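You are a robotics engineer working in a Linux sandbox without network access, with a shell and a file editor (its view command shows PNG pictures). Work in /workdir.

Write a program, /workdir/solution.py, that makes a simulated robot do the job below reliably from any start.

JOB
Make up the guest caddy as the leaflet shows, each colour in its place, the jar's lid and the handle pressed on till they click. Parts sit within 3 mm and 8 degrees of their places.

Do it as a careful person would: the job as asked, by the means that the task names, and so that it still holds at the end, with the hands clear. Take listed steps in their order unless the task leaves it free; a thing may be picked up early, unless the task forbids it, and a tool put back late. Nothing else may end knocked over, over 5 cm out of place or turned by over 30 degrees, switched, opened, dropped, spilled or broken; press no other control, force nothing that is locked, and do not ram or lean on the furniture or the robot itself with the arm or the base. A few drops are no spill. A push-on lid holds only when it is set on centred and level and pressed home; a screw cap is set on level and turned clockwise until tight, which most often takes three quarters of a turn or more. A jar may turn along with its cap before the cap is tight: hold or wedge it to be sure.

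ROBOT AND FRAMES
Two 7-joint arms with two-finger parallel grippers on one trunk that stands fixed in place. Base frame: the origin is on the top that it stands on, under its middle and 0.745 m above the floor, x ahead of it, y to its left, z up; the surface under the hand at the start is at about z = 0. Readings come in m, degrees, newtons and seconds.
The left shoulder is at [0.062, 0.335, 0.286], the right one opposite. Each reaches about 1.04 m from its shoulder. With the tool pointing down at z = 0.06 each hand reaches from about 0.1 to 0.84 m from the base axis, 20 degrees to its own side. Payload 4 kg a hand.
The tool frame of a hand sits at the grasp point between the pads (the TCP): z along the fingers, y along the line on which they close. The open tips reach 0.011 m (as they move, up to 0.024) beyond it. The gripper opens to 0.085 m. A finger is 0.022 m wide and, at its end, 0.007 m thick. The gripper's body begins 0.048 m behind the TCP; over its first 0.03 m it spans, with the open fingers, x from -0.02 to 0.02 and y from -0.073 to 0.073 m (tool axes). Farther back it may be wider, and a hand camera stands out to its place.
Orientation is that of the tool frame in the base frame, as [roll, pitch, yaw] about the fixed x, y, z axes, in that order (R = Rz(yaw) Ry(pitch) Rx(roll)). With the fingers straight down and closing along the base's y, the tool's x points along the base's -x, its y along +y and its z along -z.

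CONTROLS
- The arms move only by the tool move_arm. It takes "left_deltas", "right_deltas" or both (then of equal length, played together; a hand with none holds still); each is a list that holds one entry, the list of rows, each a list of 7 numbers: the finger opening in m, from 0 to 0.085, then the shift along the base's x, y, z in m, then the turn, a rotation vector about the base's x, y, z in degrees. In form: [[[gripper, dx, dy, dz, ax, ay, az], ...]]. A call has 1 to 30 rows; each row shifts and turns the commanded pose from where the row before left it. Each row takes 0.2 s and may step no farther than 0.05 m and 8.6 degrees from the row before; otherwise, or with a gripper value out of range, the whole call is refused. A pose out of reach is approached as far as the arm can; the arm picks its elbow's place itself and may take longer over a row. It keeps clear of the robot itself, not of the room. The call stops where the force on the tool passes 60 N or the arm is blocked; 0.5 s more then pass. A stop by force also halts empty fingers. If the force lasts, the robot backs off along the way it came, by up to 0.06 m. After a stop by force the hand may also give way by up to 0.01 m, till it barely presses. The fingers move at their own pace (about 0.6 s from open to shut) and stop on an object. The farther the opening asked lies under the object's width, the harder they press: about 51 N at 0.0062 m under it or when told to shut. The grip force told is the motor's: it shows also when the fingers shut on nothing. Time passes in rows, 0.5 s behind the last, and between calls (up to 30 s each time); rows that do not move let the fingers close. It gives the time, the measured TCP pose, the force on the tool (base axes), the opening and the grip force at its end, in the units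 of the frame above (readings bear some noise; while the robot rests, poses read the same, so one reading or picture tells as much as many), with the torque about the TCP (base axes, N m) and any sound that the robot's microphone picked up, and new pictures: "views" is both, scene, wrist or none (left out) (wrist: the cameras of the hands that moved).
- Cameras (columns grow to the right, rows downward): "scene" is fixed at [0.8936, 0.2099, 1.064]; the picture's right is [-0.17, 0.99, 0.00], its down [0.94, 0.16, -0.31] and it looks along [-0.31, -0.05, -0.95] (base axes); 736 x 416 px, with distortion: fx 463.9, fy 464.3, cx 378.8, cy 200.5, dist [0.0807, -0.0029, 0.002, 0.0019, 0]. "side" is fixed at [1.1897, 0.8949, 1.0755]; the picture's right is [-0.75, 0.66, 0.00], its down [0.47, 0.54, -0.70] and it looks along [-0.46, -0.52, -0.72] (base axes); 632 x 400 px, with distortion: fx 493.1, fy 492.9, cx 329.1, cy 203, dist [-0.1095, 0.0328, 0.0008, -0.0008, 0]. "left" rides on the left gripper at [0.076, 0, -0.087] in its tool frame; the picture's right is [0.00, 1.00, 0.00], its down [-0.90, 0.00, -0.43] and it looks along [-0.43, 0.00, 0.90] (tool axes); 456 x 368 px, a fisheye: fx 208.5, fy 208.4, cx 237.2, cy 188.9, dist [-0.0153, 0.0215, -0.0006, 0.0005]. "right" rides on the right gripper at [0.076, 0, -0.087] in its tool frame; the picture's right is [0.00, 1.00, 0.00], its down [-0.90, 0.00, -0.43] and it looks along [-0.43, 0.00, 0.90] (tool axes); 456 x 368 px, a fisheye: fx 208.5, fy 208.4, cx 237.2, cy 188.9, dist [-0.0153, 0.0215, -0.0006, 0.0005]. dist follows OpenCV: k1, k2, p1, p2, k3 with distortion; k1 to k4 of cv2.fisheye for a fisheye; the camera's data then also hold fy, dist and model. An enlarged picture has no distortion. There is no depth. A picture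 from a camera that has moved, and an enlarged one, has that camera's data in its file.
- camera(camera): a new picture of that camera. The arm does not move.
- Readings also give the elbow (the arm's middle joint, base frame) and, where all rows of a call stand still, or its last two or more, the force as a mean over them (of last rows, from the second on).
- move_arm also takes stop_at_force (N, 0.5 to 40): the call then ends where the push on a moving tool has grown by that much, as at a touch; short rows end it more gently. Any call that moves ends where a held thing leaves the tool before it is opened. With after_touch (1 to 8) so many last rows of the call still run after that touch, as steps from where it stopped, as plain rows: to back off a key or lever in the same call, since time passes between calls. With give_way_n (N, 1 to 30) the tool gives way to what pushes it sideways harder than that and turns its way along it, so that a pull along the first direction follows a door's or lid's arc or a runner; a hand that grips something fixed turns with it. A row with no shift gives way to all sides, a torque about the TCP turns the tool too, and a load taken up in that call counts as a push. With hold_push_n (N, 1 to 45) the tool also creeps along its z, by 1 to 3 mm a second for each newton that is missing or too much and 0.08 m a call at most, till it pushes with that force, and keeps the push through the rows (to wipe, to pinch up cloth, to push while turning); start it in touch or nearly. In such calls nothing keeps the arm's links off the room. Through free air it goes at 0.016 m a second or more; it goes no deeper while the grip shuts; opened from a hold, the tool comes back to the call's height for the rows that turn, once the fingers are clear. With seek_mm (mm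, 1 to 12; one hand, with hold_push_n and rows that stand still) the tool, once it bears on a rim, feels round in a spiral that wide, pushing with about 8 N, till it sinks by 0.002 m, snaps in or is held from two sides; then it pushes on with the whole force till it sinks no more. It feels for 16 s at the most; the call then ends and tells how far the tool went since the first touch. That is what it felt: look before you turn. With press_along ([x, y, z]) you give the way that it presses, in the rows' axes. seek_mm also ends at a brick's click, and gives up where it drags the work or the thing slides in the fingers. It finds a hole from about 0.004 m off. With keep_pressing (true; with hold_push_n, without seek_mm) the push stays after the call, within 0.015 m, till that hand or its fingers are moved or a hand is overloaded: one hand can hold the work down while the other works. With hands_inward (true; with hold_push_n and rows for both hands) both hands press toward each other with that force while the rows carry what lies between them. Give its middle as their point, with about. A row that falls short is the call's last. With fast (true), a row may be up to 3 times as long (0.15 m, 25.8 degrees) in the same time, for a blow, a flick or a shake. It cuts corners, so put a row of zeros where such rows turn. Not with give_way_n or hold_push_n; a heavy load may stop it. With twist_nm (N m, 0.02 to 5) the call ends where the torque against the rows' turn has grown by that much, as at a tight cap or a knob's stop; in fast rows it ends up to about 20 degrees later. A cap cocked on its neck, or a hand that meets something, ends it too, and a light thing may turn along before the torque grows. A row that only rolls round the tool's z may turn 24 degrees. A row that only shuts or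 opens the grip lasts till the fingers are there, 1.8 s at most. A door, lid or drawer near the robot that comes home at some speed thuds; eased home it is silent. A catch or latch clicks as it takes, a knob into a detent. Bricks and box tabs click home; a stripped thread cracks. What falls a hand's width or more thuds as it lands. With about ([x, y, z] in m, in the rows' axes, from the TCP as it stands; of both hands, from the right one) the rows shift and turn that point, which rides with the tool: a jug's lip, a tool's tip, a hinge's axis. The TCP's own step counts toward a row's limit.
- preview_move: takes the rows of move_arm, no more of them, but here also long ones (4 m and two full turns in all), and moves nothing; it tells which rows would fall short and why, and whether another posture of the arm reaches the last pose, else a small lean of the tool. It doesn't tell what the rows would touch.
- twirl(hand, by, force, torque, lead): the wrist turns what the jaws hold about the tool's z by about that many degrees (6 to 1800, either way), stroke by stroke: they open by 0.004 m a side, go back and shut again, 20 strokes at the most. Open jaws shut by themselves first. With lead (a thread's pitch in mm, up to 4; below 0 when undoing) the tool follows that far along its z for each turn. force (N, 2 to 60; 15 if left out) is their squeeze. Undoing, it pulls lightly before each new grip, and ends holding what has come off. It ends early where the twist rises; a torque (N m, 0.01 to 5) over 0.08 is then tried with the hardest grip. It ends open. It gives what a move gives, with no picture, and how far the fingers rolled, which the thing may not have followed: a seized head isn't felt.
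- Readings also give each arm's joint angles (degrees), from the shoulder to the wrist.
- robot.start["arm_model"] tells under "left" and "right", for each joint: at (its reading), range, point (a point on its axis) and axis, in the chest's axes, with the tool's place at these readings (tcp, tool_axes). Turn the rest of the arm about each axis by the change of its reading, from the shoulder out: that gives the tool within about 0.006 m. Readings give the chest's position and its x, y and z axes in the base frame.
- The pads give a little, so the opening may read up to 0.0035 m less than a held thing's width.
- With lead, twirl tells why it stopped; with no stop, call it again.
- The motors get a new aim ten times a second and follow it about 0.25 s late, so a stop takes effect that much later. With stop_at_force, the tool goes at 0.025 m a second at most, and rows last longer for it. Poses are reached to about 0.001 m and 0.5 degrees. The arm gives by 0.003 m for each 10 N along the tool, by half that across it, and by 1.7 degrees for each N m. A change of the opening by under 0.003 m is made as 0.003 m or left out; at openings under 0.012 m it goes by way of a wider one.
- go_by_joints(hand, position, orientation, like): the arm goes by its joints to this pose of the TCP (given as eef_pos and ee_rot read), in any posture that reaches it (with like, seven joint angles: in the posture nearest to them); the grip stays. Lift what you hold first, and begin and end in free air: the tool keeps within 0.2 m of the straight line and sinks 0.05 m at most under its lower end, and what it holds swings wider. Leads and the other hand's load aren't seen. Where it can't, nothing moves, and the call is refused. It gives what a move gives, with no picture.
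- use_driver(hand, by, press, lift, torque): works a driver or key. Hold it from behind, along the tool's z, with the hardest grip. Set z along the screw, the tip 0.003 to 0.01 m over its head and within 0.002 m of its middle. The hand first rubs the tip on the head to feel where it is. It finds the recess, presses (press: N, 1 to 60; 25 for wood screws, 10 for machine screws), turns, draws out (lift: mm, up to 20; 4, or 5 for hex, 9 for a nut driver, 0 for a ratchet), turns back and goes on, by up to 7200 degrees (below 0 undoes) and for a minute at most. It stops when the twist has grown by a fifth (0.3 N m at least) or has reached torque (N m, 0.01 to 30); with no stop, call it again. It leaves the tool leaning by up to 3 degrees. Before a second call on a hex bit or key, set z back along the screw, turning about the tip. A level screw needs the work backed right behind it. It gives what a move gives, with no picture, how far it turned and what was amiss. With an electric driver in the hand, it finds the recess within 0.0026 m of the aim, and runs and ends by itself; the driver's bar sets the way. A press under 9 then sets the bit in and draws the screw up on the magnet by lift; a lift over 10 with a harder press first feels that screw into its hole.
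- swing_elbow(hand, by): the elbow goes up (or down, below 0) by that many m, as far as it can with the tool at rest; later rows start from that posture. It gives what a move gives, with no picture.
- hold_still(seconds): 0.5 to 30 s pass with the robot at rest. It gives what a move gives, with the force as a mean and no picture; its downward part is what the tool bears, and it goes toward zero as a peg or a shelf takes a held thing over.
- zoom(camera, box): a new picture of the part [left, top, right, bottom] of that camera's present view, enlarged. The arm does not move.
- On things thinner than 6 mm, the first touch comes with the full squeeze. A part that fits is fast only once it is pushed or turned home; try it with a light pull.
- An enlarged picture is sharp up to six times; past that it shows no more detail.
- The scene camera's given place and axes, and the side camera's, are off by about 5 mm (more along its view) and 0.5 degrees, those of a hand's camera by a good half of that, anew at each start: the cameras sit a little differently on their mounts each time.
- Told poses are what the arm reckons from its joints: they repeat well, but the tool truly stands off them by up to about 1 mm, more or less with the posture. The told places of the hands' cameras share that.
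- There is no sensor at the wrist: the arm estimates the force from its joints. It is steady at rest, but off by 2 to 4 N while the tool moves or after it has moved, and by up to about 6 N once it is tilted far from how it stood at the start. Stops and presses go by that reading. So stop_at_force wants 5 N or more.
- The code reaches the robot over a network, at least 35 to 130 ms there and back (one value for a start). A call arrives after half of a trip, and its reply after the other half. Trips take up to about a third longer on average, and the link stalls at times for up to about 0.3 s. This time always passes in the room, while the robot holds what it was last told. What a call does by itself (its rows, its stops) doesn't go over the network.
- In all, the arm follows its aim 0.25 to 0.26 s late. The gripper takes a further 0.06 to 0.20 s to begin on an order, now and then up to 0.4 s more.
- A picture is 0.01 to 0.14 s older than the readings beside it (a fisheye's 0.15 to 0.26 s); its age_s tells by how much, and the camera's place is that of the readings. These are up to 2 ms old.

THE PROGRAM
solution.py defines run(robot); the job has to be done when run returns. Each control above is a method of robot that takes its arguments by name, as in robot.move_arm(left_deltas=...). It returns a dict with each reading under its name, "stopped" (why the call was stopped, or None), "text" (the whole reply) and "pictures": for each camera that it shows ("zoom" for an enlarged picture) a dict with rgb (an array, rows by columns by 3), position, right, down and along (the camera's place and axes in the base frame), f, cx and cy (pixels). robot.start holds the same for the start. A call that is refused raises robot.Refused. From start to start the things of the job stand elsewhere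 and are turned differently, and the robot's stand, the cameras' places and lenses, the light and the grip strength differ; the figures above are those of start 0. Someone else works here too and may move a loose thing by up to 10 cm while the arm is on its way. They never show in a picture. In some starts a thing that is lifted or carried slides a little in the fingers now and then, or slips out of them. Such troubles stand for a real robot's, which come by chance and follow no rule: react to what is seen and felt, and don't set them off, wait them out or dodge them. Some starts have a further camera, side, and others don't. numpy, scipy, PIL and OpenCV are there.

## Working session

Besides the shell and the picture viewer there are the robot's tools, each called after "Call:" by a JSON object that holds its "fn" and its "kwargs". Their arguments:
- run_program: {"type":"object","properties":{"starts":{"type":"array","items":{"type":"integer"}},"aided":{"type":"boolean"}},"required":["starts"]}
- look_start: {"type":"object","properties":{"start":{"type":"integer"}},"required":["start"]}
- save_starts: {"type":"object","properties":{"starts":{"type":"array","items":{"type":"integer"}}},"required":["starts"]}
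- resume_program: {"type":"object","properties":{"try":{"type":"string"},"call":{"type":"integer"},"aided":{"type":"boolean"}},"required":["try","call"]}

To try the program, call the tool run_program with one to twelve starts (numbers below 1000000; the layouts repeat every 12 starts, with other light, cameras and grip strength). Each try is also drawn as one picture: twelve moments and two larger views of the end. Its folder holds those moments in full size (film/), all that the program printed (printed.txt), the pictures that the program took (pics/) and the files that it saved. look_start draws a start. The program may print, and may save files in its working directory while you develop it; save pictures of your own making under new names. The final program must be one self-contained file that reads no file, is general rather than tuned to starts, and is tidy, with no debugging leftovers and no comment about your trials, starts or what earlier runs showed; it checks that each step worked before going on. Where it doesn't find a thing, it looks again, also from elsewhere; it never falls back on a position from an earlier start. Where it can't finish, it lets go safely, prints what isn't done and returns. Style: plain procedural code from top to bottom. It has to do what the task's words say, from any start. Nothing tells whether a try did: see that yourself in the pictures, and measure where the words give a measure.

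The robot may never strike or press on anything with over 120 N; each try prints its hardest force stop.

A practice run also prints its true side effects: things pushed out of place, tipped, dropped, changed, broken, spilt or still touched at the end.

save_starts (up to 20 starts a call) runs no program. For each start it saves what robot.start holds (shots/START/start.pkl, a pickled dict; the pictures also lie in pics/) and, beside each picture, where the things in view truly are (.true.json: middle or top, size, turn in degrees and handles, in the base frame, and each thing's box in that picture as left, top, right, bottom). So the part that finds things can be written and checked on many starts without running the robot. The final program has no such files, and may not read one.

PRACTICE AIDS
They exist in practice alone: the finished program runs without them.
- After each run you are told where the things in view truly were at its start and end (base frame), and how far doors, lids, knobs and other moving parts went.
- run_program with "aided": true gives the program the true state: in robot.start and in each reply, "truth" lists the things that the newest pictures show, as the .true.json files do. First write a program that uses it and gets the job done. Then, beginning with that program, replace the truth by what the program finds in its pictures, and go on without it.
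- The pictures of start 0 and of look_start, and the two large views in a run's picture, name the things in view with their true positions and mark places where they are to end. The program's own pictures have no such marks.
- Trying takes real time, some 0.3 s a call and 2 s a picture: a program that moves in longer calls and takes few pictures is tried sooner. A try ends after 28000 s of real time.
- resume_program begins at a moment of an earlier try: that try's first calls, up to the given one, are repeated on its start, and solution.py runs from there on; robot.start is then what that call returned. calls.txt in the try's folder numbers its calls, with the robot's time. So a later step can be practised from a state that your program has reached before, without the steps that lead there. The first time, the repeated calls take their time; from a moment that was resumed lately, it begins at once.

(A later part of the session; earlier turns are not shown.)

```bash
cd /workdir; cat src/40_plan.py
```

```text
# ---------------------------------------------------------------- choosing a grasp

# Headings of the jaws in a part's frame: closing along its x, along its y, or any way.
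ALONG_X, ALONG_Y, ANY_WAY = (90, 270), (0, 180), range(0, 360, 15)

# Ways to take a part from its top, the better first: the headings of the jaws, the width between
# them, and where the finger tips' middle lies: y and z (mm).
GRIPS = {
    "long divider": [(ALONG_X, 6, y, 13) for y in (0, -15, 15, -52, 52)],
    "short divider": [(ALONG_X, 6, s * y, z) for y, z in ((19, 13), (28, 13), (45, 20)) for s in (-1, 1)],
    "bottle block": [(*across, 0, z) for z in (22, 32, 35.5) for across in ((ALONG_X, 58), (ALONG_Y, 82))],
    "brush block": [(across, 58, 0, z) for z in (22, 32, 35.5) for across in (ALONG_X, ALONG_Y)],
    "dish": [(*across, 0, z) for z in (22, 32, 35.5) for across in ((ALONG_Y, 82), (ALONG_X, 58))],
    "bottle": [(ANY_WAY, 27, 0, 37), (ANY_WAY, 27, 0, 47), (ANY_WAY, 22, 0, 68)],
    "brush": [(ALONG_Y, 9.2, 0, 106)],
    "jar": [(ANY_WAY, 56, 0, z) for z in (32, 45.5)],
    "lid": [(ANY_WAY, 55, 0, 2.5)],
    "soap": [(*across, 0, z) for z in (3, 9.5) for across in ((ALONG_X, 40), (ALONG_Y, 62))],
    "carton": [(ALONG_X, 55, 0, 50), (ALONG_X, 55, 0, 57), (ALONG_Y, 40, 0, 55)],
    "handle": [(ALONG_X, 18, 0, z) for z in (109, 115)],
}
BAR = 126

# Heights over a part's underside at which the finger tips are clear of what stands round its place (mm).
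# A part that is held lower is let go there, well inside its place, and slides the last bit.
WALLS = {"bottle block": [35.5], "brush block": [35.5], "dish": [35.5], "jar": [35.5, 45.5], "bottle": [46], "soap": [7.5]}


def first_plan(plans):
    return next(filter(None, plans), None)


def symmetries(kind):
    return [frame(yaw=yaw) for yaw in range(0, 360, 15 if kind in ROUND else 360 if kind == "brush" else 180)]


def grasps(part, lean):
    """The tool's poses in the part's frame, leaning by that much to either side, each with its width and rank.

    The tool leans about the jaws' line, but about the bar on the handle.
    """
    for rank, (headings, width, y, z) in enumerate(GRIPS[part.kind]):
        z = max(z, 2.3 + 11 * np.sin(lean * DEG))
        pivot, axis = (BAR, 0) if part.kind == "handle" else (z, 1)
        for heading, side in product(headings, {lean, -lean}):
            tool = frame(0, y * MM, pivot * MM, heading) @ turned(1, 180) @ turned(axis, side)
            yield backed(tool, tip_of(width * MM) - (pivot - z) * MM), width * MM, rank


def side_grasps(part):
    """Like grasps, but from the side, for a slim part that lies: across a shaft or on a divider's edges."""
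    if part.kind == "brush":
        upward = np.degrees(np.arctan2(part.pose[2, 1], part.pose[2, 0]))
        spots = [(frame(0, 0, z * MM, upward + spin), rank + abs(spin) / 30) for rank, z in enumerate((45, 25, 62))
                 for spin in (0, -15, 15, -30, 30)]
        width, rolls, depths = 0.01, (0, 180), (0.009, 0.0037)
    elif part.kind == "handle":
        spots = [(frame(0, y * MM, 0.125, yaw), abs(y) / 80) for y in (-75, 75, -100, 100) for yaw in (0, 180)]
        width, rolls, depths = 0.008, (90, 270), (0.009, 0.005)
    else:
        end = bounds(SHAPES[part.kind])[1][1]
        spots = [(frame(yaw=yaw) @ frame(0, s * share * end, 0.017), rank) for rank, share in enumerate((0.8, 0.67, 0.55))
                 for s in (-1, 1) for yaw in (0, 180)]
        width, rolls, depths = 0.034, (90, 270), (0.009, 0.0018)
    for (spot_, rank), roll, depth in product(spots, rolls, depths):
        for lean in (0, -25, 25) if part.kind == "brush" else (0,):
            tips = spot_ @ turned(1, lean - 90) @ frame(yaw=roll)
            yield backed(tips, tip_of(width) - depth), width, rank / 2 + abs(lean) / 25 + (depth < 0.009) / 2


def upper_faces(part):
    """Frames in a compact part's middle with z upward out of one of its faces and y along a span that fits the jaws.

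    Each comes with the part's half sizes along its axes.
    """
    middle, half = bounds(SHAPES[part.kind])
    round_ = part.kind in ROUND
    upward = np.degrees(np.arctan2(part.pose[2, 1], part.pose[2, 0]))
    spins = (0,) if not round_ else (upward,) if 45 < tilt_of(part.pose) < 135 else (0, 30, 60)
    for spin, turn in product(spins, Rotation.create_group("O")):
        face, sizes = frame(*middle, spin) @ twist(np.r_[0, 0, 0, turn.as_rotvec()]), np.abs(turn.inv().apply(half))
        if (part.pose @ face)[2, 2] > 0.65 and sizes[1] < 0.0415 and not (round_ and abs(face[2, 1]) > 0.5):
            yield face, sizes


def face_grasps(face, sizes, lean):
    """Like grasps, but from that face, and no deeper than the pads are long."""
    width, (sin, cos) = np.ceil(2 * sizes[1] / MM - 0.05) * MM, np.abs(turned(2, lean)[1, :2])
    depth = min(sizes[0] * sin + sizes[2] * cos, sizes[2] / cos + 0.015)
    return [(backed(face @ turned(1, 180 + lean), tip_of(width) - min(beyond, 0.036 - depth)), width, rank / 2)
            for rank, beyond in enumerate((0.008, 0.002, -0.005))]


def clearance(tool, width, opening, points):
    """The least gap between the points and the room that the hand sweeps on its way to that pose.

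    A gap ahead of the hand counts fourfold, as the way in is watched by force.
    """
    near = np.linalg.norm(points[:, :2] - tool[:2, 3], axis=1) < 0.13 + 0.3 * np.hypot(*tool[:2, 2])
    local = carry(inverse(tool), points[near]) - (0, 0, tip_of(width) - tip_of(opening))
    least = 0.01
    for _, middle, half in gripper_shape(opening):
        gap = np.abs(local - middle) - half
        gap[:, 2] = 4 * (local[:, 2] - middle[2] - half[2])
        corners = carry(tool, middle + CORNERS * half + (0, 0, tip_of(width) - tip_of(opening)))
        least = min(least, gap.max(1).min(initial=1), 4 * (corners[:, 2].min() - ground_under(corners.mean(0))))
    return least


def ease(hand, tool, width, opening, points):
    """How well the hand can work at a pose: above 0 if it can, and higher with room and reach to spare."""
    wound = abs(wrist_turn(hand, tool) + 180)
    if tool[2, 2] > -0.6 or wound > 160 or not (reaches(hand, tool) and reaches(hand, raised(tool, 0.06))):
        return -1.0
    gap = min(clearance(tool, width, opening, points) / MM, (leaflet_gap(hand, tool) - 0.055) / MM / 4)
    if gap < 0.3:
        return -1.0
    return 3 + min(gap, 5) - max(0, stretch(hand, tool) - 0.6) * 10 - max(0, wound - 110) / 60 - wound / 1000


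def release_opening(width):
    return float(np.clip(width + 5 * MM, 0.013, OPEN))


def ways_to_take(part, pose, choices, hands):
    """Those of the grasps with which one of the hands can take the part at that pose."""
    points, ways = obstacles(part), []
    for hand in hands:
        for grasp, width, rank in choices:
            for opening in (min(OPEN, width + 13 * MM), min(OPEN, width + 6 * MM)):
                taking = ease(hand, pose @ grasp, width, opening, points)
                if taking > 0:
                    ways.append(SimpleNamespace(part=part, pose=pose, hand=hand, grasp=grasp, width=width, rank=rank,
                                                opening=opening, taking=taking + 150 * (opening - width)))
    return ways


def best_plan(ways, goals, purpose):
    """The best pair of a way to take a part and a goal to put it at, or None."""
    points, best, known = ways and obstacles(ways[0].part), None, {}
    for way in ways:
        tips = carry(way.grasp, (0, 0, tip_of(way.width)))[2]
        for goal, wall in product(goals, WALLS.get(way.part.kind, [0]) if purpose == "place" else [0]):
            slide = max(0, wall * MM - tips)
            tool = raised(goal @ way.grasp, slide)
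            key = (way.hand, way.width, *np.rint(tool[:3].ravel() * 5000).astype(int))
            if key not in known:
                known[key] = ease(way.hand, tool, way.width, release_opening(way.width), points)
            merit = min(way.taking, known[key] + 2) + 0.3 * (way.taking + known[key]) - way.rank - 30 * slide
            merit += (way.hand == state.working) / 2 - np.linalg.norm(turn_between(way.pose, goal)) / 150
            if known[key] > 0 and (not best or merit > best.merit):
                best = SimpleNamespace(**vars(way), goal=goal, slide=slide, merit=merit, purpose=purpose)
    return best


def goal_of(part):
    """Where a part is to be, given where the thing that takes it is."""
    if not part.host:
        return state.tray @ part.place
    return (part.host.pose if part.host.done else goal_of(part.host)) @ part.place


def direct_plan(part, pose, hands=HANDS):
    """A way to bring the part straight to its place. The handle is taken aslant, or its bar hides its legs from the camera."""
    goals = [goal_of(part) @ turn for turn in symmetries(part.kind)]
    leans = (15, 30, 45, 0) if part.kind == "handle" else (0,)
    return first_plan(best_plan(ways_to_take(part, pose, list(grasps(part, lean)), hands), goals, "place") for lean in leans)


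def free_spots(part, attitude=np.eye(4)):
    """Poses for the part on the mat with room round them, the best first and well apart."""
    near, rest = cKDTree(obstacles(part)[:, :2]), lying(part.kind, attitude)
    x, y = np.meshgrid(np.arange(-0.11, 0.13, 0.02), np.arange(-0.38, 0.39, 0.02))
    half = box_round(SHAPES[part.kind], rest, 0).max(0)
    footprint = np.stack(np.meshgrid(np.linspace(-1, 1, 11), np.linspace(-1, 1, 11), 0), -1).reshape(-1, 3) * half
    spots = []
    for yaw in (0,) if part.kind in ROUND and tilt_of(attitude) < 45 else (0, 90, 45, 135):
        points = np.c_[x.ravel(), y.ravel(), 0 * x.ravel()][:, None] + carry(frame(yaw=yaw), footprint)
        on_mat = (np.abs(points[..., :2] - (0.005, 0)) < (0.143, 0.404)).all(2)
        in_tray = (np.abs(points[..., :2]) < (0.08, 0.14)).all(2)
        room = near.query(carry(state.tray, points)[..., :2])[0].min(1) * (on_mat & ~in_tray).all(1)
        spots += [(min(r, 0.04) - 0.03 * np.hypot(a, b) - 0.2 * max(0, a - 0.06), a, b, yaw) for r, a, b in zip(room, x.flat, y.flat) if r > 0.01]
    chosen = []
    for _, a, b, yaw in sorted(spots, reverse=True):
        if all(np.hypot(a - other[0], b - other[1]) > 0.035 or yaw != other[3] for other in chosen):
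            chosen.append((a, b, 0, yaw))
    return [state.tray @ frame(*spot_) @ rest for spot_ in chosen]


def rests(part):
    """Poses in which the part can be left standing: in its own stand, or free on the mat if it stands by itself."""
    stand = [] if part.stand is None else [part.stand]
    return stand if part.kind in ("brush", "handle") else stand + free_spots(part)


def rest_plan(ways, rest):
    kind = "bottle" if ways[0].part.kind == "brush" else ways[0].part.kind
    return best_plan(ways, [rest @ turn for turn in symmetries(kind)], "rest")


def ferry_plan(part, hands=HANDS):
    """A way to stand the part upright where a hand can take it from to its place."""
    places = [rest for rest in rests(part) if np.linalg.norm((rest - part.pose)[:3, 3]) > 0.01 or tilt_of(part.pose) > 10]
    for lean in (0, 15, 30, 45)[part.kind == "handle":]:
        ways = sorted(ways_to_take(part, part.pose, list(grasps(part, lean)), hands), key=lambda way: way.rank - way.taking)
        within = [rest for rest in places if any(stretch(way.hand, raised(rest, 0.1) @ turned(1, 180)) < 0.85 for way in ways)]
        for rest in within[:60]:
            plan = rest_plan(ways[:40], rest)
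            if plan and plan.merit > 5 and direct_plan(part, plan.goal):
                return plan
    return None


def offering_way(hand, part, grasp, inward):
    """The poses by which a hand turns from pointing down till it holds the part upright out to the other, or None.

    It ends pointing that many degrees inward from straight ahead.
    """
    side = np.sign(SHOULDER[hand][1])
    tool = frame(yaw=-side * inward - np.degrees(np.arctan2(grasp[1, 2], grasp[0, 2]))) @ grasp
    tool[:3, 3] = 0.42, -0.12 * side, max(0.29, 0.37 - sum(bounds(SHAPES[part.kind]))[2] + grasp[2, 3])
    down = Rotation.align_vectors([-UP], [tool[:3, 2]])[0].as_rotvec(degrees=True)
    poses = [stepped(tool, share * np.r_[0, 0.15 * side, 0, down]) for share in np.linspace(1, 0, 10)]
    return poses if all(reaches(hand, pose) and leaflet_gap(hand, pose) > 0.075 for pose in poses) else None


def taking_over_plan(part):
    """How the working hand can take the part from the other one. A divider is set down, to be taken afresh."""
    taker = [state.working]
    return "divider" in part.kind and ferry_plan(part, taker) or direct_plan(part, part.pose, taker)


def supposing(part, working, planner, **changes):
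    """What the planner would make of the part after those changes, with that hand at work."""
    before = vars(part).copy(), state.working
    vars(part).update(changes)
    state.working = working
    plan = planner(part)
    vars(part).update(before[0])
    state.working = before[1]
    return plan


def side_ways(part):
    """The ways to take a slim part that lies, the better first."""
    ways = ways_to_take(part, part.pose, list(side_grasps(part)), HANDS)
    return sorted(ways, key=lambda way: way.rank - way.taking + 3 * (way.hand == placing_hand(part)))


def offer_plan(part):
    """A way to take a slim part that lies, so that the other hand can then take it from its top."""
    for way, inward in product(side_ways(part)[:8], (90, 110, 70)):
        poses, in_hand = offering_way(way.hand, part, way.grasp, inward), inverse(way.grasp)
        if poses and supposing(part, other_hand(way.hand), taking_over_plan, hand=way.hand, width=way.width,
                               in_hand=in_hand, pose=poses[-1] @ in_hand):
            return SimpleNamespace(**vars(way), merit=way.taking, purpose="offer", inward=inward)
    return None


def either_way(part, rest):
    """A resting pose, and the same turned end for end."""
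    middle = frame(*carry(rest, bounds(SHAPES[part.kind])[0]))
    return [middle @ frame(yaw=yaw) @ inverse(middle) @ rest for yaw in (0, 180)]


def turning_plan(part):
    """A way to turn a tipped compact part round, or roll it over, so that it can then be stood upright.

    Failing that, any such move, after which the part lies free.
    """
    moves, fallback = [], None
    for (face, sizes), lean in product(upper_faces(part), (0, 25, -25, 45, -45)):
        ways = ways_to_take(part, part.pose, face_grasps(face, sizes, lean), HANDS)
        for roll in (0, -2 * lean)[:bool(ways) * (1 + (abs(lean) == 45))]:
            attitude = turned(1, roll) @ inverse(face)
            merit = max(way.taking - way.rank for way in ways) - abs(lean) / 20 - 20 * (tilt_of(attitude) > 135)
            moves.append((merit, ways, attitude))
    for _, ways, attitude in sorted(moves, key=lambda move: -move[0])[:12]:
        for goal in (goal for spot_ in free_spots(part, attitude)[:16] for goal in either_way(part, spot_)):
            plan = best_plan(ways, [goal], "rest")
            if plan and plan.merit > 5:
                fallback = fallback or plan
                next_ways = ways_to_take(part, goal, list(grasps(part, 45)), HANDS)
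                if any(way.taking > 5 for way in next_ways) and supposing(part, plan.hand, ferry_plan, pose=goal):
                    return plan
    return fallback


def laying_plan(part):
    """A way to lay a slim part where the hand that is not to place it can take it up for the other."""
    for way in side_ways(part)[:3]:
        attitude = turned(1, 180) @ inverse(way.grasp)
        giver = other_hand(placing_hand(part))
        spots = [spot_ for spot_ in free_spots(part, attitude) if stretch(giver, frame(*spot_[:2, 3]) @ turned(1, 180)) < 0.66]
        for spot_ in spots[:12]:
            plan = best_plan([way], either_way(part, spot_), "rest")
            if plan and supposing(part, giver, offer_plan, pose=plan.goal):
                return plan
    return None


def placing_hand(part):
    return min(HANDS, key=lambda hand: np.linalg.norm(goal_of(part)[:3, 3] - SHOULDER[hand]))


def own_plan(part):
    """The next move with the part itself toward its place, the simplest first."""
    plan = direct_plan(part, part.pose) or ferry_plan(part)
    if part.kind in STANDS:
        return plan or offer_plan(part) or laying_plan(part)
    return plan or turning_plan(part)


def clearing_plan(part):
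    """A neighbour that stands in the way of taking the part, and a way to stand it elsewhere."""
    loose = [other for other in state.parts if other is not part and other.pose is not None and not other.done]
    for other in sorted(loose, key=lambda other: np.linalg.norm(middle_of(other) - middle_of(part)))[:4]:
        plan = supposing(other, state.working, lambda _: own_plan(part), pose=None) and ferry_plan(other)
        if plan:
            return plan
    return None
```

```bash
cd /workdir; cat src/25_find.py
```

```text
# ---------------------------------------------------------------- finding things

def spot_tray(view):
    """The tray's rough pose from a far view: a wooden oblong on the mat, the long divider before it."""
    cell = 0.005
    x, y = np.meshgrid(np.arange(0.1, 1.0, cell), np.arange(-0.7, 0.7, cell), indexing="ij")
    ground = np.stack([x, y, np.full_like(x, MAT_Z + 0.02)], -1)
    colour = np.log(pixels_at(view, view.soft, ground))
    wood = np.clip(2 * colour[..., 0] - colour[..., 1] - colour[..., 2], -0.1, 0.55)
    wood[~in_sight(view, ground.reshape(-1, 3)).reshape(x.shape)] = 0.2
    u, v = np.meshgrid(*[np.arange(-40, 41) * cell] * 2, indexing="ij")
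    best = (-np.inf, None)
    for yaw in range(0, 360, 3):
        a, b = np.moveaxis(carry(frame(yaw=-yaw), np.stack([u, v, 0 * u], -1))[..., :2], -1, 0)
        inside = (np.abs(a) < 0.074) & (np.abs(b) < 0.131)
        border = (np.abs(a) < 0.105) & (np.abs(b) < 0.16) & ~inside
        front, back = [(np.abs(a - s * 0.123) < 0.008) & (np.abs(b) < 0.12) for s in (1, -1)]
        pattern = inside / inside.sum() - border / border.sum() + 0.3 * (front / front.sum() - back / back.sum())
        score = cv2.filter2D(wood, -1, pattern.astype(np.float32))
        at = np.unravel_index(score.argmax(), score.shape)
        if score[at] > best[0]:
            best = (score[at], frame(x[at], y[at], MAT_Z, yaw))
    return best[1], best[0]


# Colours as logarithms against the mat's: red over green, blue over green, brightness.
PAINTS = {
    "pine": (0.22, -0.25, 0.42), "bamboo": (0.33, -0.41, 0.3), "brown": (0.34, -0.12, -0.25),
    "slate": (0.06, 0.1, -0.3), "white": (0.09, 0.05, 0.7), "lavender": (0.24, 0.32, 0.7),
    "green": (-0.38, -0.34, 0.03), "yellow": (0.22, -0.7, 0.3), "blue": (-0.29, 0.46, 0.08),
    "pink": (0.5, 0.21, 0.42), "teal": (-0.52, 0.03, -0.05), "red": (0.92, -0.07, -0.15),
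    "orange": (0.48, -0.56, 0.3), "speckled": (0.09, 0.04, 0.33),
}
GREY = np.array([0.08, 0.05])

# The piece of a model that carries its colour, where that is not the first one.
PAINTED = {"brush": rod((0, 0, 84), 4.2, 58), "soap": block((0, 0, 11), (19, 30, 9)),
           "bottle": rod((0, 0, 42), 12.5, 40), "jar": rod((0, 0, 55), 22, 2)}

ROUND = ("bottle", "jar", "lid")

# Marks from which a fit counts as a sighting, and as beyond doubt.
SEEN, SURE = 0.6, 0.82

# The ways in which a part can rest; the first is upright.
ATTITUDES = {"box": [np.eye(4), turned(0, 90), turned(1, 90)],
             **dict.fromkeys(("bottle", "brush", "jar"), [np.eye(4), turned(0, 90)]),
             **dict.fromkeys(("long divider", "short divider", "handle"), [np.eye(4), turned(1, 90)]),
             **dict.fromkeys(("lid", "soap"), [np.eye(4)])}
TABLE = (-0.26, -0.5), (0.19, 0.5)


def tints(soft):
    level = 2 * np.log(soft)
    return np.stack([level[..., 0] - level[..., 1], level[..., 2] - level[..., 1], level.mean(-1)], -1)


def note_mat_colour(view):
    points = carry(state.tray, [(x, y, 0) for x in (-0.1, -0.088, 0.088, 0.1) for y in np.linspace(-0.11, 0.11, 12)])
    points = points[in_sight(view, points, [(SHAPES["tray"], state.tray)])]
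    if len(points):
        state.mat_tints.setdefault(view.camera, []).extend(tints(pixels_at(view, view.soft, points[None]))[0])


def paint_match(soft, mat, colour):
    """How like that colour the picture's values are, from 0 to 1. Paint may look paler, most of all where it glares."""
    paint, tint = np.array(PAINTS[colour]), tints(soft) - mat
    hue, chroma = paint[:2] - GREY, tint[..., :2] - GREY
    vivid = np.hypot(*hue)
    glare = np.clip((soft.max(-1) - 232) / 10, 0, 1)
    if vivid < 0.1:
        bleached = np.clip((soft.min(-1) - 232) / 20, 0, 1)[..., None]
        return np.exp(-0.5 * (((tint - paint + bleached * (mat + paint) * (1, 1, 0)) / (0.065, 0.065, 0.4)) ** 2).sum(-1))
    share, across = chroma @ hue / vivid ** 2, chroma @ (-hue[1], hue[0]) / vivid
    pale = (share - 1) / (0.25 + 0.03 / vivid + 0.25 * glare * (share < 1))
    miss = pale ** 2 + (across / (0.05 + 0.08 * vivid + 0.06 * glare)) ** 2 + ((tint[..., 2] - paint[2]) / (0.4 + 0.2 * vivid)) ** 2
    return np.exp(-0.5 * miss) * np.clip(share / 0.15 - 0.8, 0, 1)


def likeness(view, points, colour):
    """How like that colour the view is at the points."""
    alike = paint_match(pixels_at(view, view.soft, points), np.median(state.mat_tints[view.camera], 0), colour)
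    if colour == "speckled":
        nearby = [pixels_at(view, view.soft, points + step)[..., 1] for step in CORNERS * (1.5 * MM, 1.5 * MM, 0.5 * MM)]
        alike *= np.minimum(np.std(nearby, 0) / 4, 1)
    return alike


def colour_match(part, pose, views, cover=()):
    middle, half = extent(PAINTED.get(part.kind, SHAPES[part.kind][0]))
    points = carry(pose, middle + np.random.default_rng(0).uniform(-0.7, 0.7, (150, 3)) * half)
    cover = [*cover, (SHAPES["brush"][2:], pose)] if part.kind == "brush" else cover
    found = np.concatenate([likeness(view, points[None], part.colour)[0][in_sight(view, points, cover)]
                            for view in views])
    return found.mean() if len(found) > 20 else 0.0


def ground_under(point):
    x, y, _ = carry(inverse(state.tray), point)
    if abs(x) < 0.064 and abs(y) < 0.121:
        return MAT_Z + (FLOOR - 1) * MM
    return MAT_Z if -0.143 < x < 0.154 and abs(y) < 0.409 else 0.0


def lowest(shape, pose):
    """The height of a model's lowest point."""
    up, lows = np.abs(pose[2, :3]), []
    for piece in filter(extent, shape):
        middle, half = extent(piece)
        drops = up * half
        if piece[0] in ("rod", "drum"):
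            drops = drops[piece[4]], np.linalg.norm(np.delete(drops, piece[4]))
        lows.append(carry(pose, middle)[2] - sum(drops))
    return min(lows)


def lying(kind, attitude):
    """The pose of a model that rests in that attitude on the plane z = 0, its middle over the origin."""
    shape = SHAPES[kind]
    return frame(*-carry(attitude, bounds(shape)[0])[:2], -lowest(shape, attitude)) @ attitude


def seen_from_above(part, views, grid, heights, top):
    """Maps over the grid: how much of each column has the part's colour, and the edges at height top.

    An edge is a complex number: its strength, and twice the direction across it.
    """
    size = grid.shape[:2]
    column, edges, seen = np.zeros(size), np.zeros(size, complex), np.full(size, 0.01)
    for view in views:
        layer = grid + (0, 0, top)
        coarse = layer[::4, ::4]
        sight = in_sight(view, coarse.reshape(-1, 3)).reshape(coarse.shape[:2]).astype(float)
        if sight.any():
            sight = cv2.resize(sight, size[::-1], interpolation=cv2.INTER_NEAREST)
            dx, dy = np.gradient(pixels_at(view, view.soft, layer), axis=(0, 1))
            slope = ((dx + 1j * dy) ** 2).sum(2)
            edges += sight * slope / (np.abs(slope) + 40)
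            column += sight * np.mean([likeness(view, layer + (0, 0, z - top), part.colour) for z in heights], 0)
            seen += sight
    return [image.astype(np.float32) for image in (column / seen, edges.real / seen, edges.imag / seen)]


def spot(part, views, low, high, attitude, count):
    """The likeliest poses of a part in that attitude, scored by its colour and the outline of its top.

    low and high are the corners of the patch to search, in the tray's frame.
    """
    cell, shape = 0.002, SHAPES[part.kind]
    piece = PAINTED.get(part.kind, shape[0])
    rest = lying(part.kind, attitude)
    middle, half = carry(rest, extent(piece)[0]), np.abs(rest[:3, :3]) @ extent(piece)[1]
    rest = frame(*-middle[:2]) @ rest
    round_top = piece[0] != "box" and abs(rest[2, piece[4]]) > 0.9
    rim, along = outline(shape, carry(inverse(rest), (0, 0, 9)), cell)
    rim, along = carry(rest, rim), along @ rest[:3, :3].T
    top = rim[np.abs(along[:, 2]) < 0.5, 2].max() if part.kind != "handle" else middle[2]
    keep = (np.abs(along[:, 2]) < 0.5) & (np.abs(rim[:, 2] - top) < 0.004)
    rim, along = rim[keep], along[keep]
    size = int((max(np.hypot(*half[:2]), np.hypot(*rim[:, :2].T).max()) + 0.01) / cell)
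    x, y = np.meshgrid(*[np.arange(a - half.max(), b + half.max(), cell) for a, b in zip(low, high)], indexing="ij")
    grid = carry(state.tray, np.stack([x, y, 0 * x - MAT_Z], -1))
    ground = MAT_Z if np.allclose(attitude, np.eye(4)) else MAT_Z / 2
    column, *edges = seen_from_above(part, views, grid, ground + middle[2] + half[2] * np.array([-0.7, 0, 0.8]),
                                     ground + top)
    offsets = np.stack(np.meshgrid(*[np.arange(-size, size + 1) * cell] * 2, 0, indexing="ij"), -1)[:, :, 0]
    yaws = [0] if round_top else np.arange(0, 360, 2.5 if size > 30 else 6)
    yaws = yaws if part.kind in ("bottle", "brush") else yaws[:(len(yaws) + 1) // 2]
    score, best_yaw = np.zeros(x.shape, np.float32), np.zeros(x.shape)
    for yaw in yaws:
        local = np.abs(carry(frame(yaw=-yaw), offsets)[..., :2])
        outside = np.linalg.norm(local, axis=2) - half[0] if round_top else (local - half[:2]).max(2)
        inside, border = [cv2.filter2D(column, -1, np.float32(mask / mask.sum()))
                          for mask in (outside < 0, (outside > 0.001) & (outside < 0.008))]
        pattern = np.zeros(outside.shape, np.complex64)
        cells = np.rint(carry(frame(yaw=yaw), rim)[:, :2] / cell + size).astype(int)
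        np.add.at(pattern, tuple(cells.T), -((along[:, 0] + 1j * along[:, 1]) * np.exp(1j * yaw * DEG)) ** 2 / len(rim))
        outline_match = cv2.filter2D(edges[0], -1, pattern.real) + cv2.filter2D(edges[1], -1, pattern.imag)
        now = np.sqrt(np.maximum(inside, 0)) * (outline_match + 0.5 * (inside - border))
        best_yaw[now > score], score = yaw, np.maximum(score, now)
    for other, pose in standing_models(part):
        local = carry(frame(*-bounds(other)[0]) @ inverse(pose), grid + (0, 0, MAT_Z + 0.01))
        score[(np.abs(local) < bounds(other)[1] + 0.004).all(2)] = 0
    found = []
    while len(found) < count and score.max() > 0.05:
        at = np.unravel_index(score.argmax(), score.shape)
        place = frame(x[at], y[at], ground_under(grid[at]) - MAT_Z, best_yaw[at])
        found.append((state.tray @ place @ rest, score[at]))
        score[np.hypot(x - x[at], y - y[at]) < max(0.02, 0.7 * half[:2].max())] = 0
    return found


def models_near(pose, without):
    return [model for model in standing_models(without) if np.linalg.norm(model[1][:2, 3] - pose[:2, 3]) < 0.2]


def bristle_match(part, pose, views):
    """How well the views show the coloured head and the white bristles where that pose has them."""
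    head, bristles = SHAPES["brush"][1:]
    spread, match = np.random.default_rng(0).uniform(-0.8, 0.8, (80, 3)), 0.0
    for view in views:
        for piece, other, own in ((head, bristles, 1), (bristles, head, -1)):
            points = carry(pose, piece[1] + spread * piece[2])
            points = points[in_sight(view, points, [([other], pose)])]
            if len(points) > 5:
                match += own * likeness(view, points[None], part.colour).mean()
                match -= own * likeness(view, points[None], "white").mean()
    return match


def print_match(part, pose, views):
    """How much more print the upper halves of a carton's narrow faces show than the lower halves."""
    y, z = np.meshgrid(np.linspace(-0.014, 0.014, 30), np.linspace(0.004, 0.027, 40))
    cover, match = [(SHAPES[part.kind], pose), *models_near(pose, part)], 0.0
    for view, x in product(views, (-0.0275, 0.0275)):
        halves = [carry(pose, np.stack([np.full_like(y, x), y, 0.035 + s * z], -1)) for s in (1, -1)]
        seen = np.all([in_sight(view, half.reshape(-1, 3), cover).reshape(y.shape)[1:] for half in halves], 0)
        upper, lower = (np.abs(np.diff(pixels_at(view, view.soft, half), axis=0)).sum(2) for half in halves)
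        match += np.mean((upper - lower) * seen)
    return match


def rightness(part, pose, views):
    """A small bonus for a pose that has the part the right way up, where the outline can hardly tell."""
    if part.kind == "carton":
        return 0.02 * pose[2, 2] + np.clip(0.03 * print_match(part, pose, views), -0.06, 0.06)
    return (0.07 if part.kind == "dish" else 0.02) * pose[2, 2]


def judge(part, pose, views, doubt):
    """Fits a part to the views from a rough pose. Returns a mark from 0 to 1 and the pose."""
    shape, cover, doubt = SHAPES[part.kind], models_near(pose, part), np.array(doubt, float)
    if part.kind in ROUND and tilt_of(pose) < 20:
        doubt[5] = 0
    pose, support = fit(shape, pose, views, doubt, cover=cover)
    if part.kind == "brush block":
        crosswise = fit(shape, pose @ frame(yaw=90), views, (2, 2, 2, 1, 1, 2), cover=cover)
        pose, support = crosswise if crosswise[1] > support else (pose, support)
    if part.kind == "brush":
        spin = max(range(0, 360, 20), key=lambda spin: bristle_match(part, pose @ frame(yaw=spin), views))
        if 30 < spin < 330:
            spun = fit(shape, pose @ frame(yaw=spin), views, (3, 3, 3, 1, 1, 25), pose @ frame(z=0.07), cover)
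            pose, support = spun if spun[1] > support - 0.06 else (pose, support)
    sunk = min(map(ground_under, box_round(shape, pose, 0))) - lowest(shape, pose)
    if sunk > 0.6 * MM:
        pose, held_up = fit(shape, raised(pose, sunk), views, np.minimum(doubt, (3, 3, 0, 0, 0, 2)), cover=cover)
        support = max(held_up, support - 0.05 * sunk / MM)
    return support * min(1, colour_match(part, pose, views, cover) / 0.19), pose


def best_of(findings):
    return max(findings, key=lambda finding: finding[0], default=(0.0, None))


def examine(part, pose, camera, *doubts):
    """Measures a part in an enlarged picture, with the wider doubts if need be. Returns a mark and the pose."""
    view, best = look_at(camera, box_round(SHAPES[part.kind], pose, 0.014)), (0.0, pose)
    for doubt in doubts:
        if best[0] < SURE:
            found = judge(part, pose, [view], doubt)
            best = found if found[0] > best[0] + 0.08 else best
    return best


def search(part, views, low, high, attitudes=None):
    """Looks for a part in a patch, first upright, then tipped over. Returns a mark and the likeliest pose.

    Each likely pose is tested in an enlarged picture from the camera of the last view.
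    """
    best = (0.0, None)
    for attitude in attitudes or ATTITUDES.get(part.kind, ATTITUDES["box"]):
        for rough, score in spot(part, views, low, high, attitude, 4):
            mark, pose = judge(part, rough, views, (6, 6, 3, 0, 0, 6))
            if mark > 0.45:
                mark, pose = examine(part, pose, views[-1].camera, (4, 4, 4, 2, 2, 25 if part.kind == "brush" else 4))
                note('    search', part.name, score, mark, step_between(np.eye(4), inverse(state.tray) @ pose) / (MM, MM, MM, 1, 1, 1))
            best = best_of([best, (mark + min(score, 0.5) / 4 - 0.1, pose)])
            if best[0] > SURE:
                return best
    return best


def inside(shape, pose, points):
    """Which of the points lie within a model's solid pieces."""
    local, within = carry(inverse(pose), points), np.zeros(len(points), bool)
    for piece in filter(extent, shape):
        away = np.abs(local - extent(piece)[0]) / extent(piece)[1]
        slim = np.linalg.norm(np.delete(away, piece[4], 1), axis=1) < 1 if piece[0] in ("rod", "drum") else True
        within |= (away < 1).all(1) & slim
    return within


def clues(view, colour):
    """Maps of a view: how like white and how like that colour it is, and for eight directions how far each pixel
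    lies from an edge of that direction: from any, and from one that borders on the colour.
    """
    mat = np.median(state.mat_tints[view.camera], 0)
    alike = np.minimum([2 * paint_match(view.soft, mat, paint) for paint in (colour, "white")], 1)
    dx, dy = (cv2.Sobel(view.soft, cv2.CV_32F, *order) for order in ((1, 0), (0, 1)))
    edges = cv2.Canny(np.int16(dx), np.int16(dy), 15, 30, L2gradient=True) > 0
    direction = np.angle(-((dx + 1j * dy) ** 2).sum(2))
    return alike, np.array([[cv2.distanceTransform(np.uint8(~mask | (np.cos(direction - k * np.pi / 4) < 0.83)), cv2.DIST_L2, 3)
                             for k in range(8)] for mask in (edges, edges & (cv2.dilate(alike[0], np.ones((5, 5))) > 0.5))])


def outlines(shape, sides, count):
    """For each side from which a model is seen: so many points of its outline, and points a little farther along it."""
    table = []
    for eye in bounds(shape)[0] + 0.3 * sides:
        points, along = outline(shape, eye, 3 * MM)
        seen = np.flatnonzero(~hidden_by(shape, np.eye(4), eye, points))
        some = seen[np.linspace(0, len(seen) - 1, count).astype(int)]
        table.append(np.vstack([points[some], points[some] + MM * along[some]]))
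    return np.float32(table - bounds(shape)[0])


def mould(part, views, point):
    """Rough poses of a part that lies any way near a point.

    They are bred from random ones, for filling the space that has its colour and for lying on edges in every view.
    """
    shape, cell, chance = SHAPES[part.kind], 0.004, np.random.default_rng(0)
    middle, half = bounds(shape)
    low = np.r_[point[:2] - 0.08 - half.max(), -2 * cell]
    size = (np.array([2 * (point[0] - low[0])] * 2 + [0.18]) / cell).astype(int)
    cells = low + cell * (np.indices(size).reshape(3, -1).T + 0.5)
    cover = models_near(frame(*point), part)
    sights, maps = [in_sight(view, cells, cover) for view in views], [clues(view, part.colour) for view in views]
    blocked = np.any([inside(*model, cells) for model in cover if model[1] is not (part.host and part.host.pose)], 0)
    blocked |= cells[:, 2] < ground_under(point) - 0.006
    odds = 1.0 - blocked
    for view, sight in zip(views, sights):
        odds *= np.where(sight, np.minimum(likeness(view, cells.reshape(size[0], -1, 3), part.colour).ravel(), 0.5) + 0.04, 0.15)
    sides = Rotation.random(400, 0).apply(UP)
    table, nearest_side = outlines(shape, sides, 48), cKDTree(sides)
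    painted, white = extent(PAINTED.get(part.kind, shape[0])), np.arange(32) < 8 * (part.kind == "brush")
    spans = np.where(white[:, None, None], extent(shape[-1]) if white.any() else 0, painted)
    probes = spans[:, 0] - middle + chance.uniform(-0.8, 0.8, (32, 3)) * spans[:, 1]

    def rate(places, turns, blur):
        turns, score = turns.as_matrix().transpose(0, 2, 1), 0
        for view, sight, (alike, distance) in zip(views, sights, maps):
            toward = view.pose[:3, 3] - places
            reach = np.linalg.norm(toward, axis=1, keepdims=True)
            rim = table[nearest_side.query(np.einsum("nij,nj->ni", turns, toward / reach))[1]]
            points = np.hstack([probes @ turns, rim @ turns]) + places[:, None]
            index = np.ravel_multi_index(((points[:, :80] - low) / cell).astype(int).T, size, "clip")
            pixels = project(view.lens, view.pose, points).T
            direction = np.rint(np.arctan2(*(pixels[::-1, 80:] - pixels[::-1, 32:80])) * 8 / np.pi).astype(int) % 8
            x, y = (np.clip(pixels[k, :80] + 0.5, 0, alike.shape[2 - k] - 1).astype(int) for k in (0, 1))
            near = 1 / (1 + (distance[:, direction, y[32:], x[32:]] * reach.T / view.lens["f"] / blur) ** 2)
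            marks = np.vstack([alike[1 * white[:, None], y[:32], x[:32]], 0.3 * near[0] + 0.7 * near[1]])
            score += (np.where(sight[index], marks, 0.25) - blocked[index]).mean(0)
        return score / len(views)

    count = 24000
    faces = Rotation.create_group("O")[chance.integers(0, 24, count)]
    faces[:count // 3] = Rotation.identity(count // 3)
    leans = Rotation.from_rotvec(chance.normal(0, 0.45, (count, 3)) * chance.uniform(0, 1, (count, 1)))
    turns = leans * Rotation.from_euler("z", chance.uniform(0, 360, count), degrees=True) * faces
    places = cells[chance.choice(len(cells), count, p=odds ** 2 / (odds ** 2).sum())] - turns.apply(painted[0] - middle)
    order = np.argsort(-np.concatenate([rate(places[k], turns[k], 0.006) for k in np.split(np.arange(count), 6)]))
    for stage in range(30):
        spread, kept = 0.93 ** stage, int(240 * 0.93 ** stage)
        jolt = chance.normal(0, spread, (kept, 24, 6)) * chance.uniform(0, 1, (kept, 24, 6)) ** 2
        jolt[:, 0] = 0
        jolt, order = jolt.reshape(-1, 6), np.repeat(order[:kept], 24)
        places = places[order] + 0.02 * jolt[:, :3]
        turns = turns[order] * Rotation.from_rotvec(0.02 * jolt[:, 3:] / np.maximum(np.hypot(np.roll(half, 1), np.roll(half, 2)), 0.02))
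        scores = rate(places, turns, 0.001 + 0.005 * spread)
        order = scores.reshape(kept, 24).argmax(1) + 24 * np.arange(kept)
        order = order[np.argsort(-scores[order])]
    poses = []
    for k in order:
        pose = twist(np.r_[places[k], turns[k].as_rotvec()]) @ frame(*-middle)
        corners = box_round(shape, pose, 0)
        if all(cKDTree(box_round(shape, other, 0)).query(corners)[0].max() > 0.01 for other in poses):
            poses.append(pose)
            note('   mould', scores[k])
    return poses[:5]


def far_views(low, high):
    """Enlarged pictures of a patch from the scene camera."""
    edges = np.linspace(low[1], high[1], int((high[1] - low[1]) / 0.4) + 2)
    return [look_at("scene", carry(state.tray, [(x, y, z) for x in (low[0], high[0]) for y in (a - 0.03, b + 0.03)
                                                for z in (0, 0.12)])) for a, b in zip(edges, edges[1:])]
```

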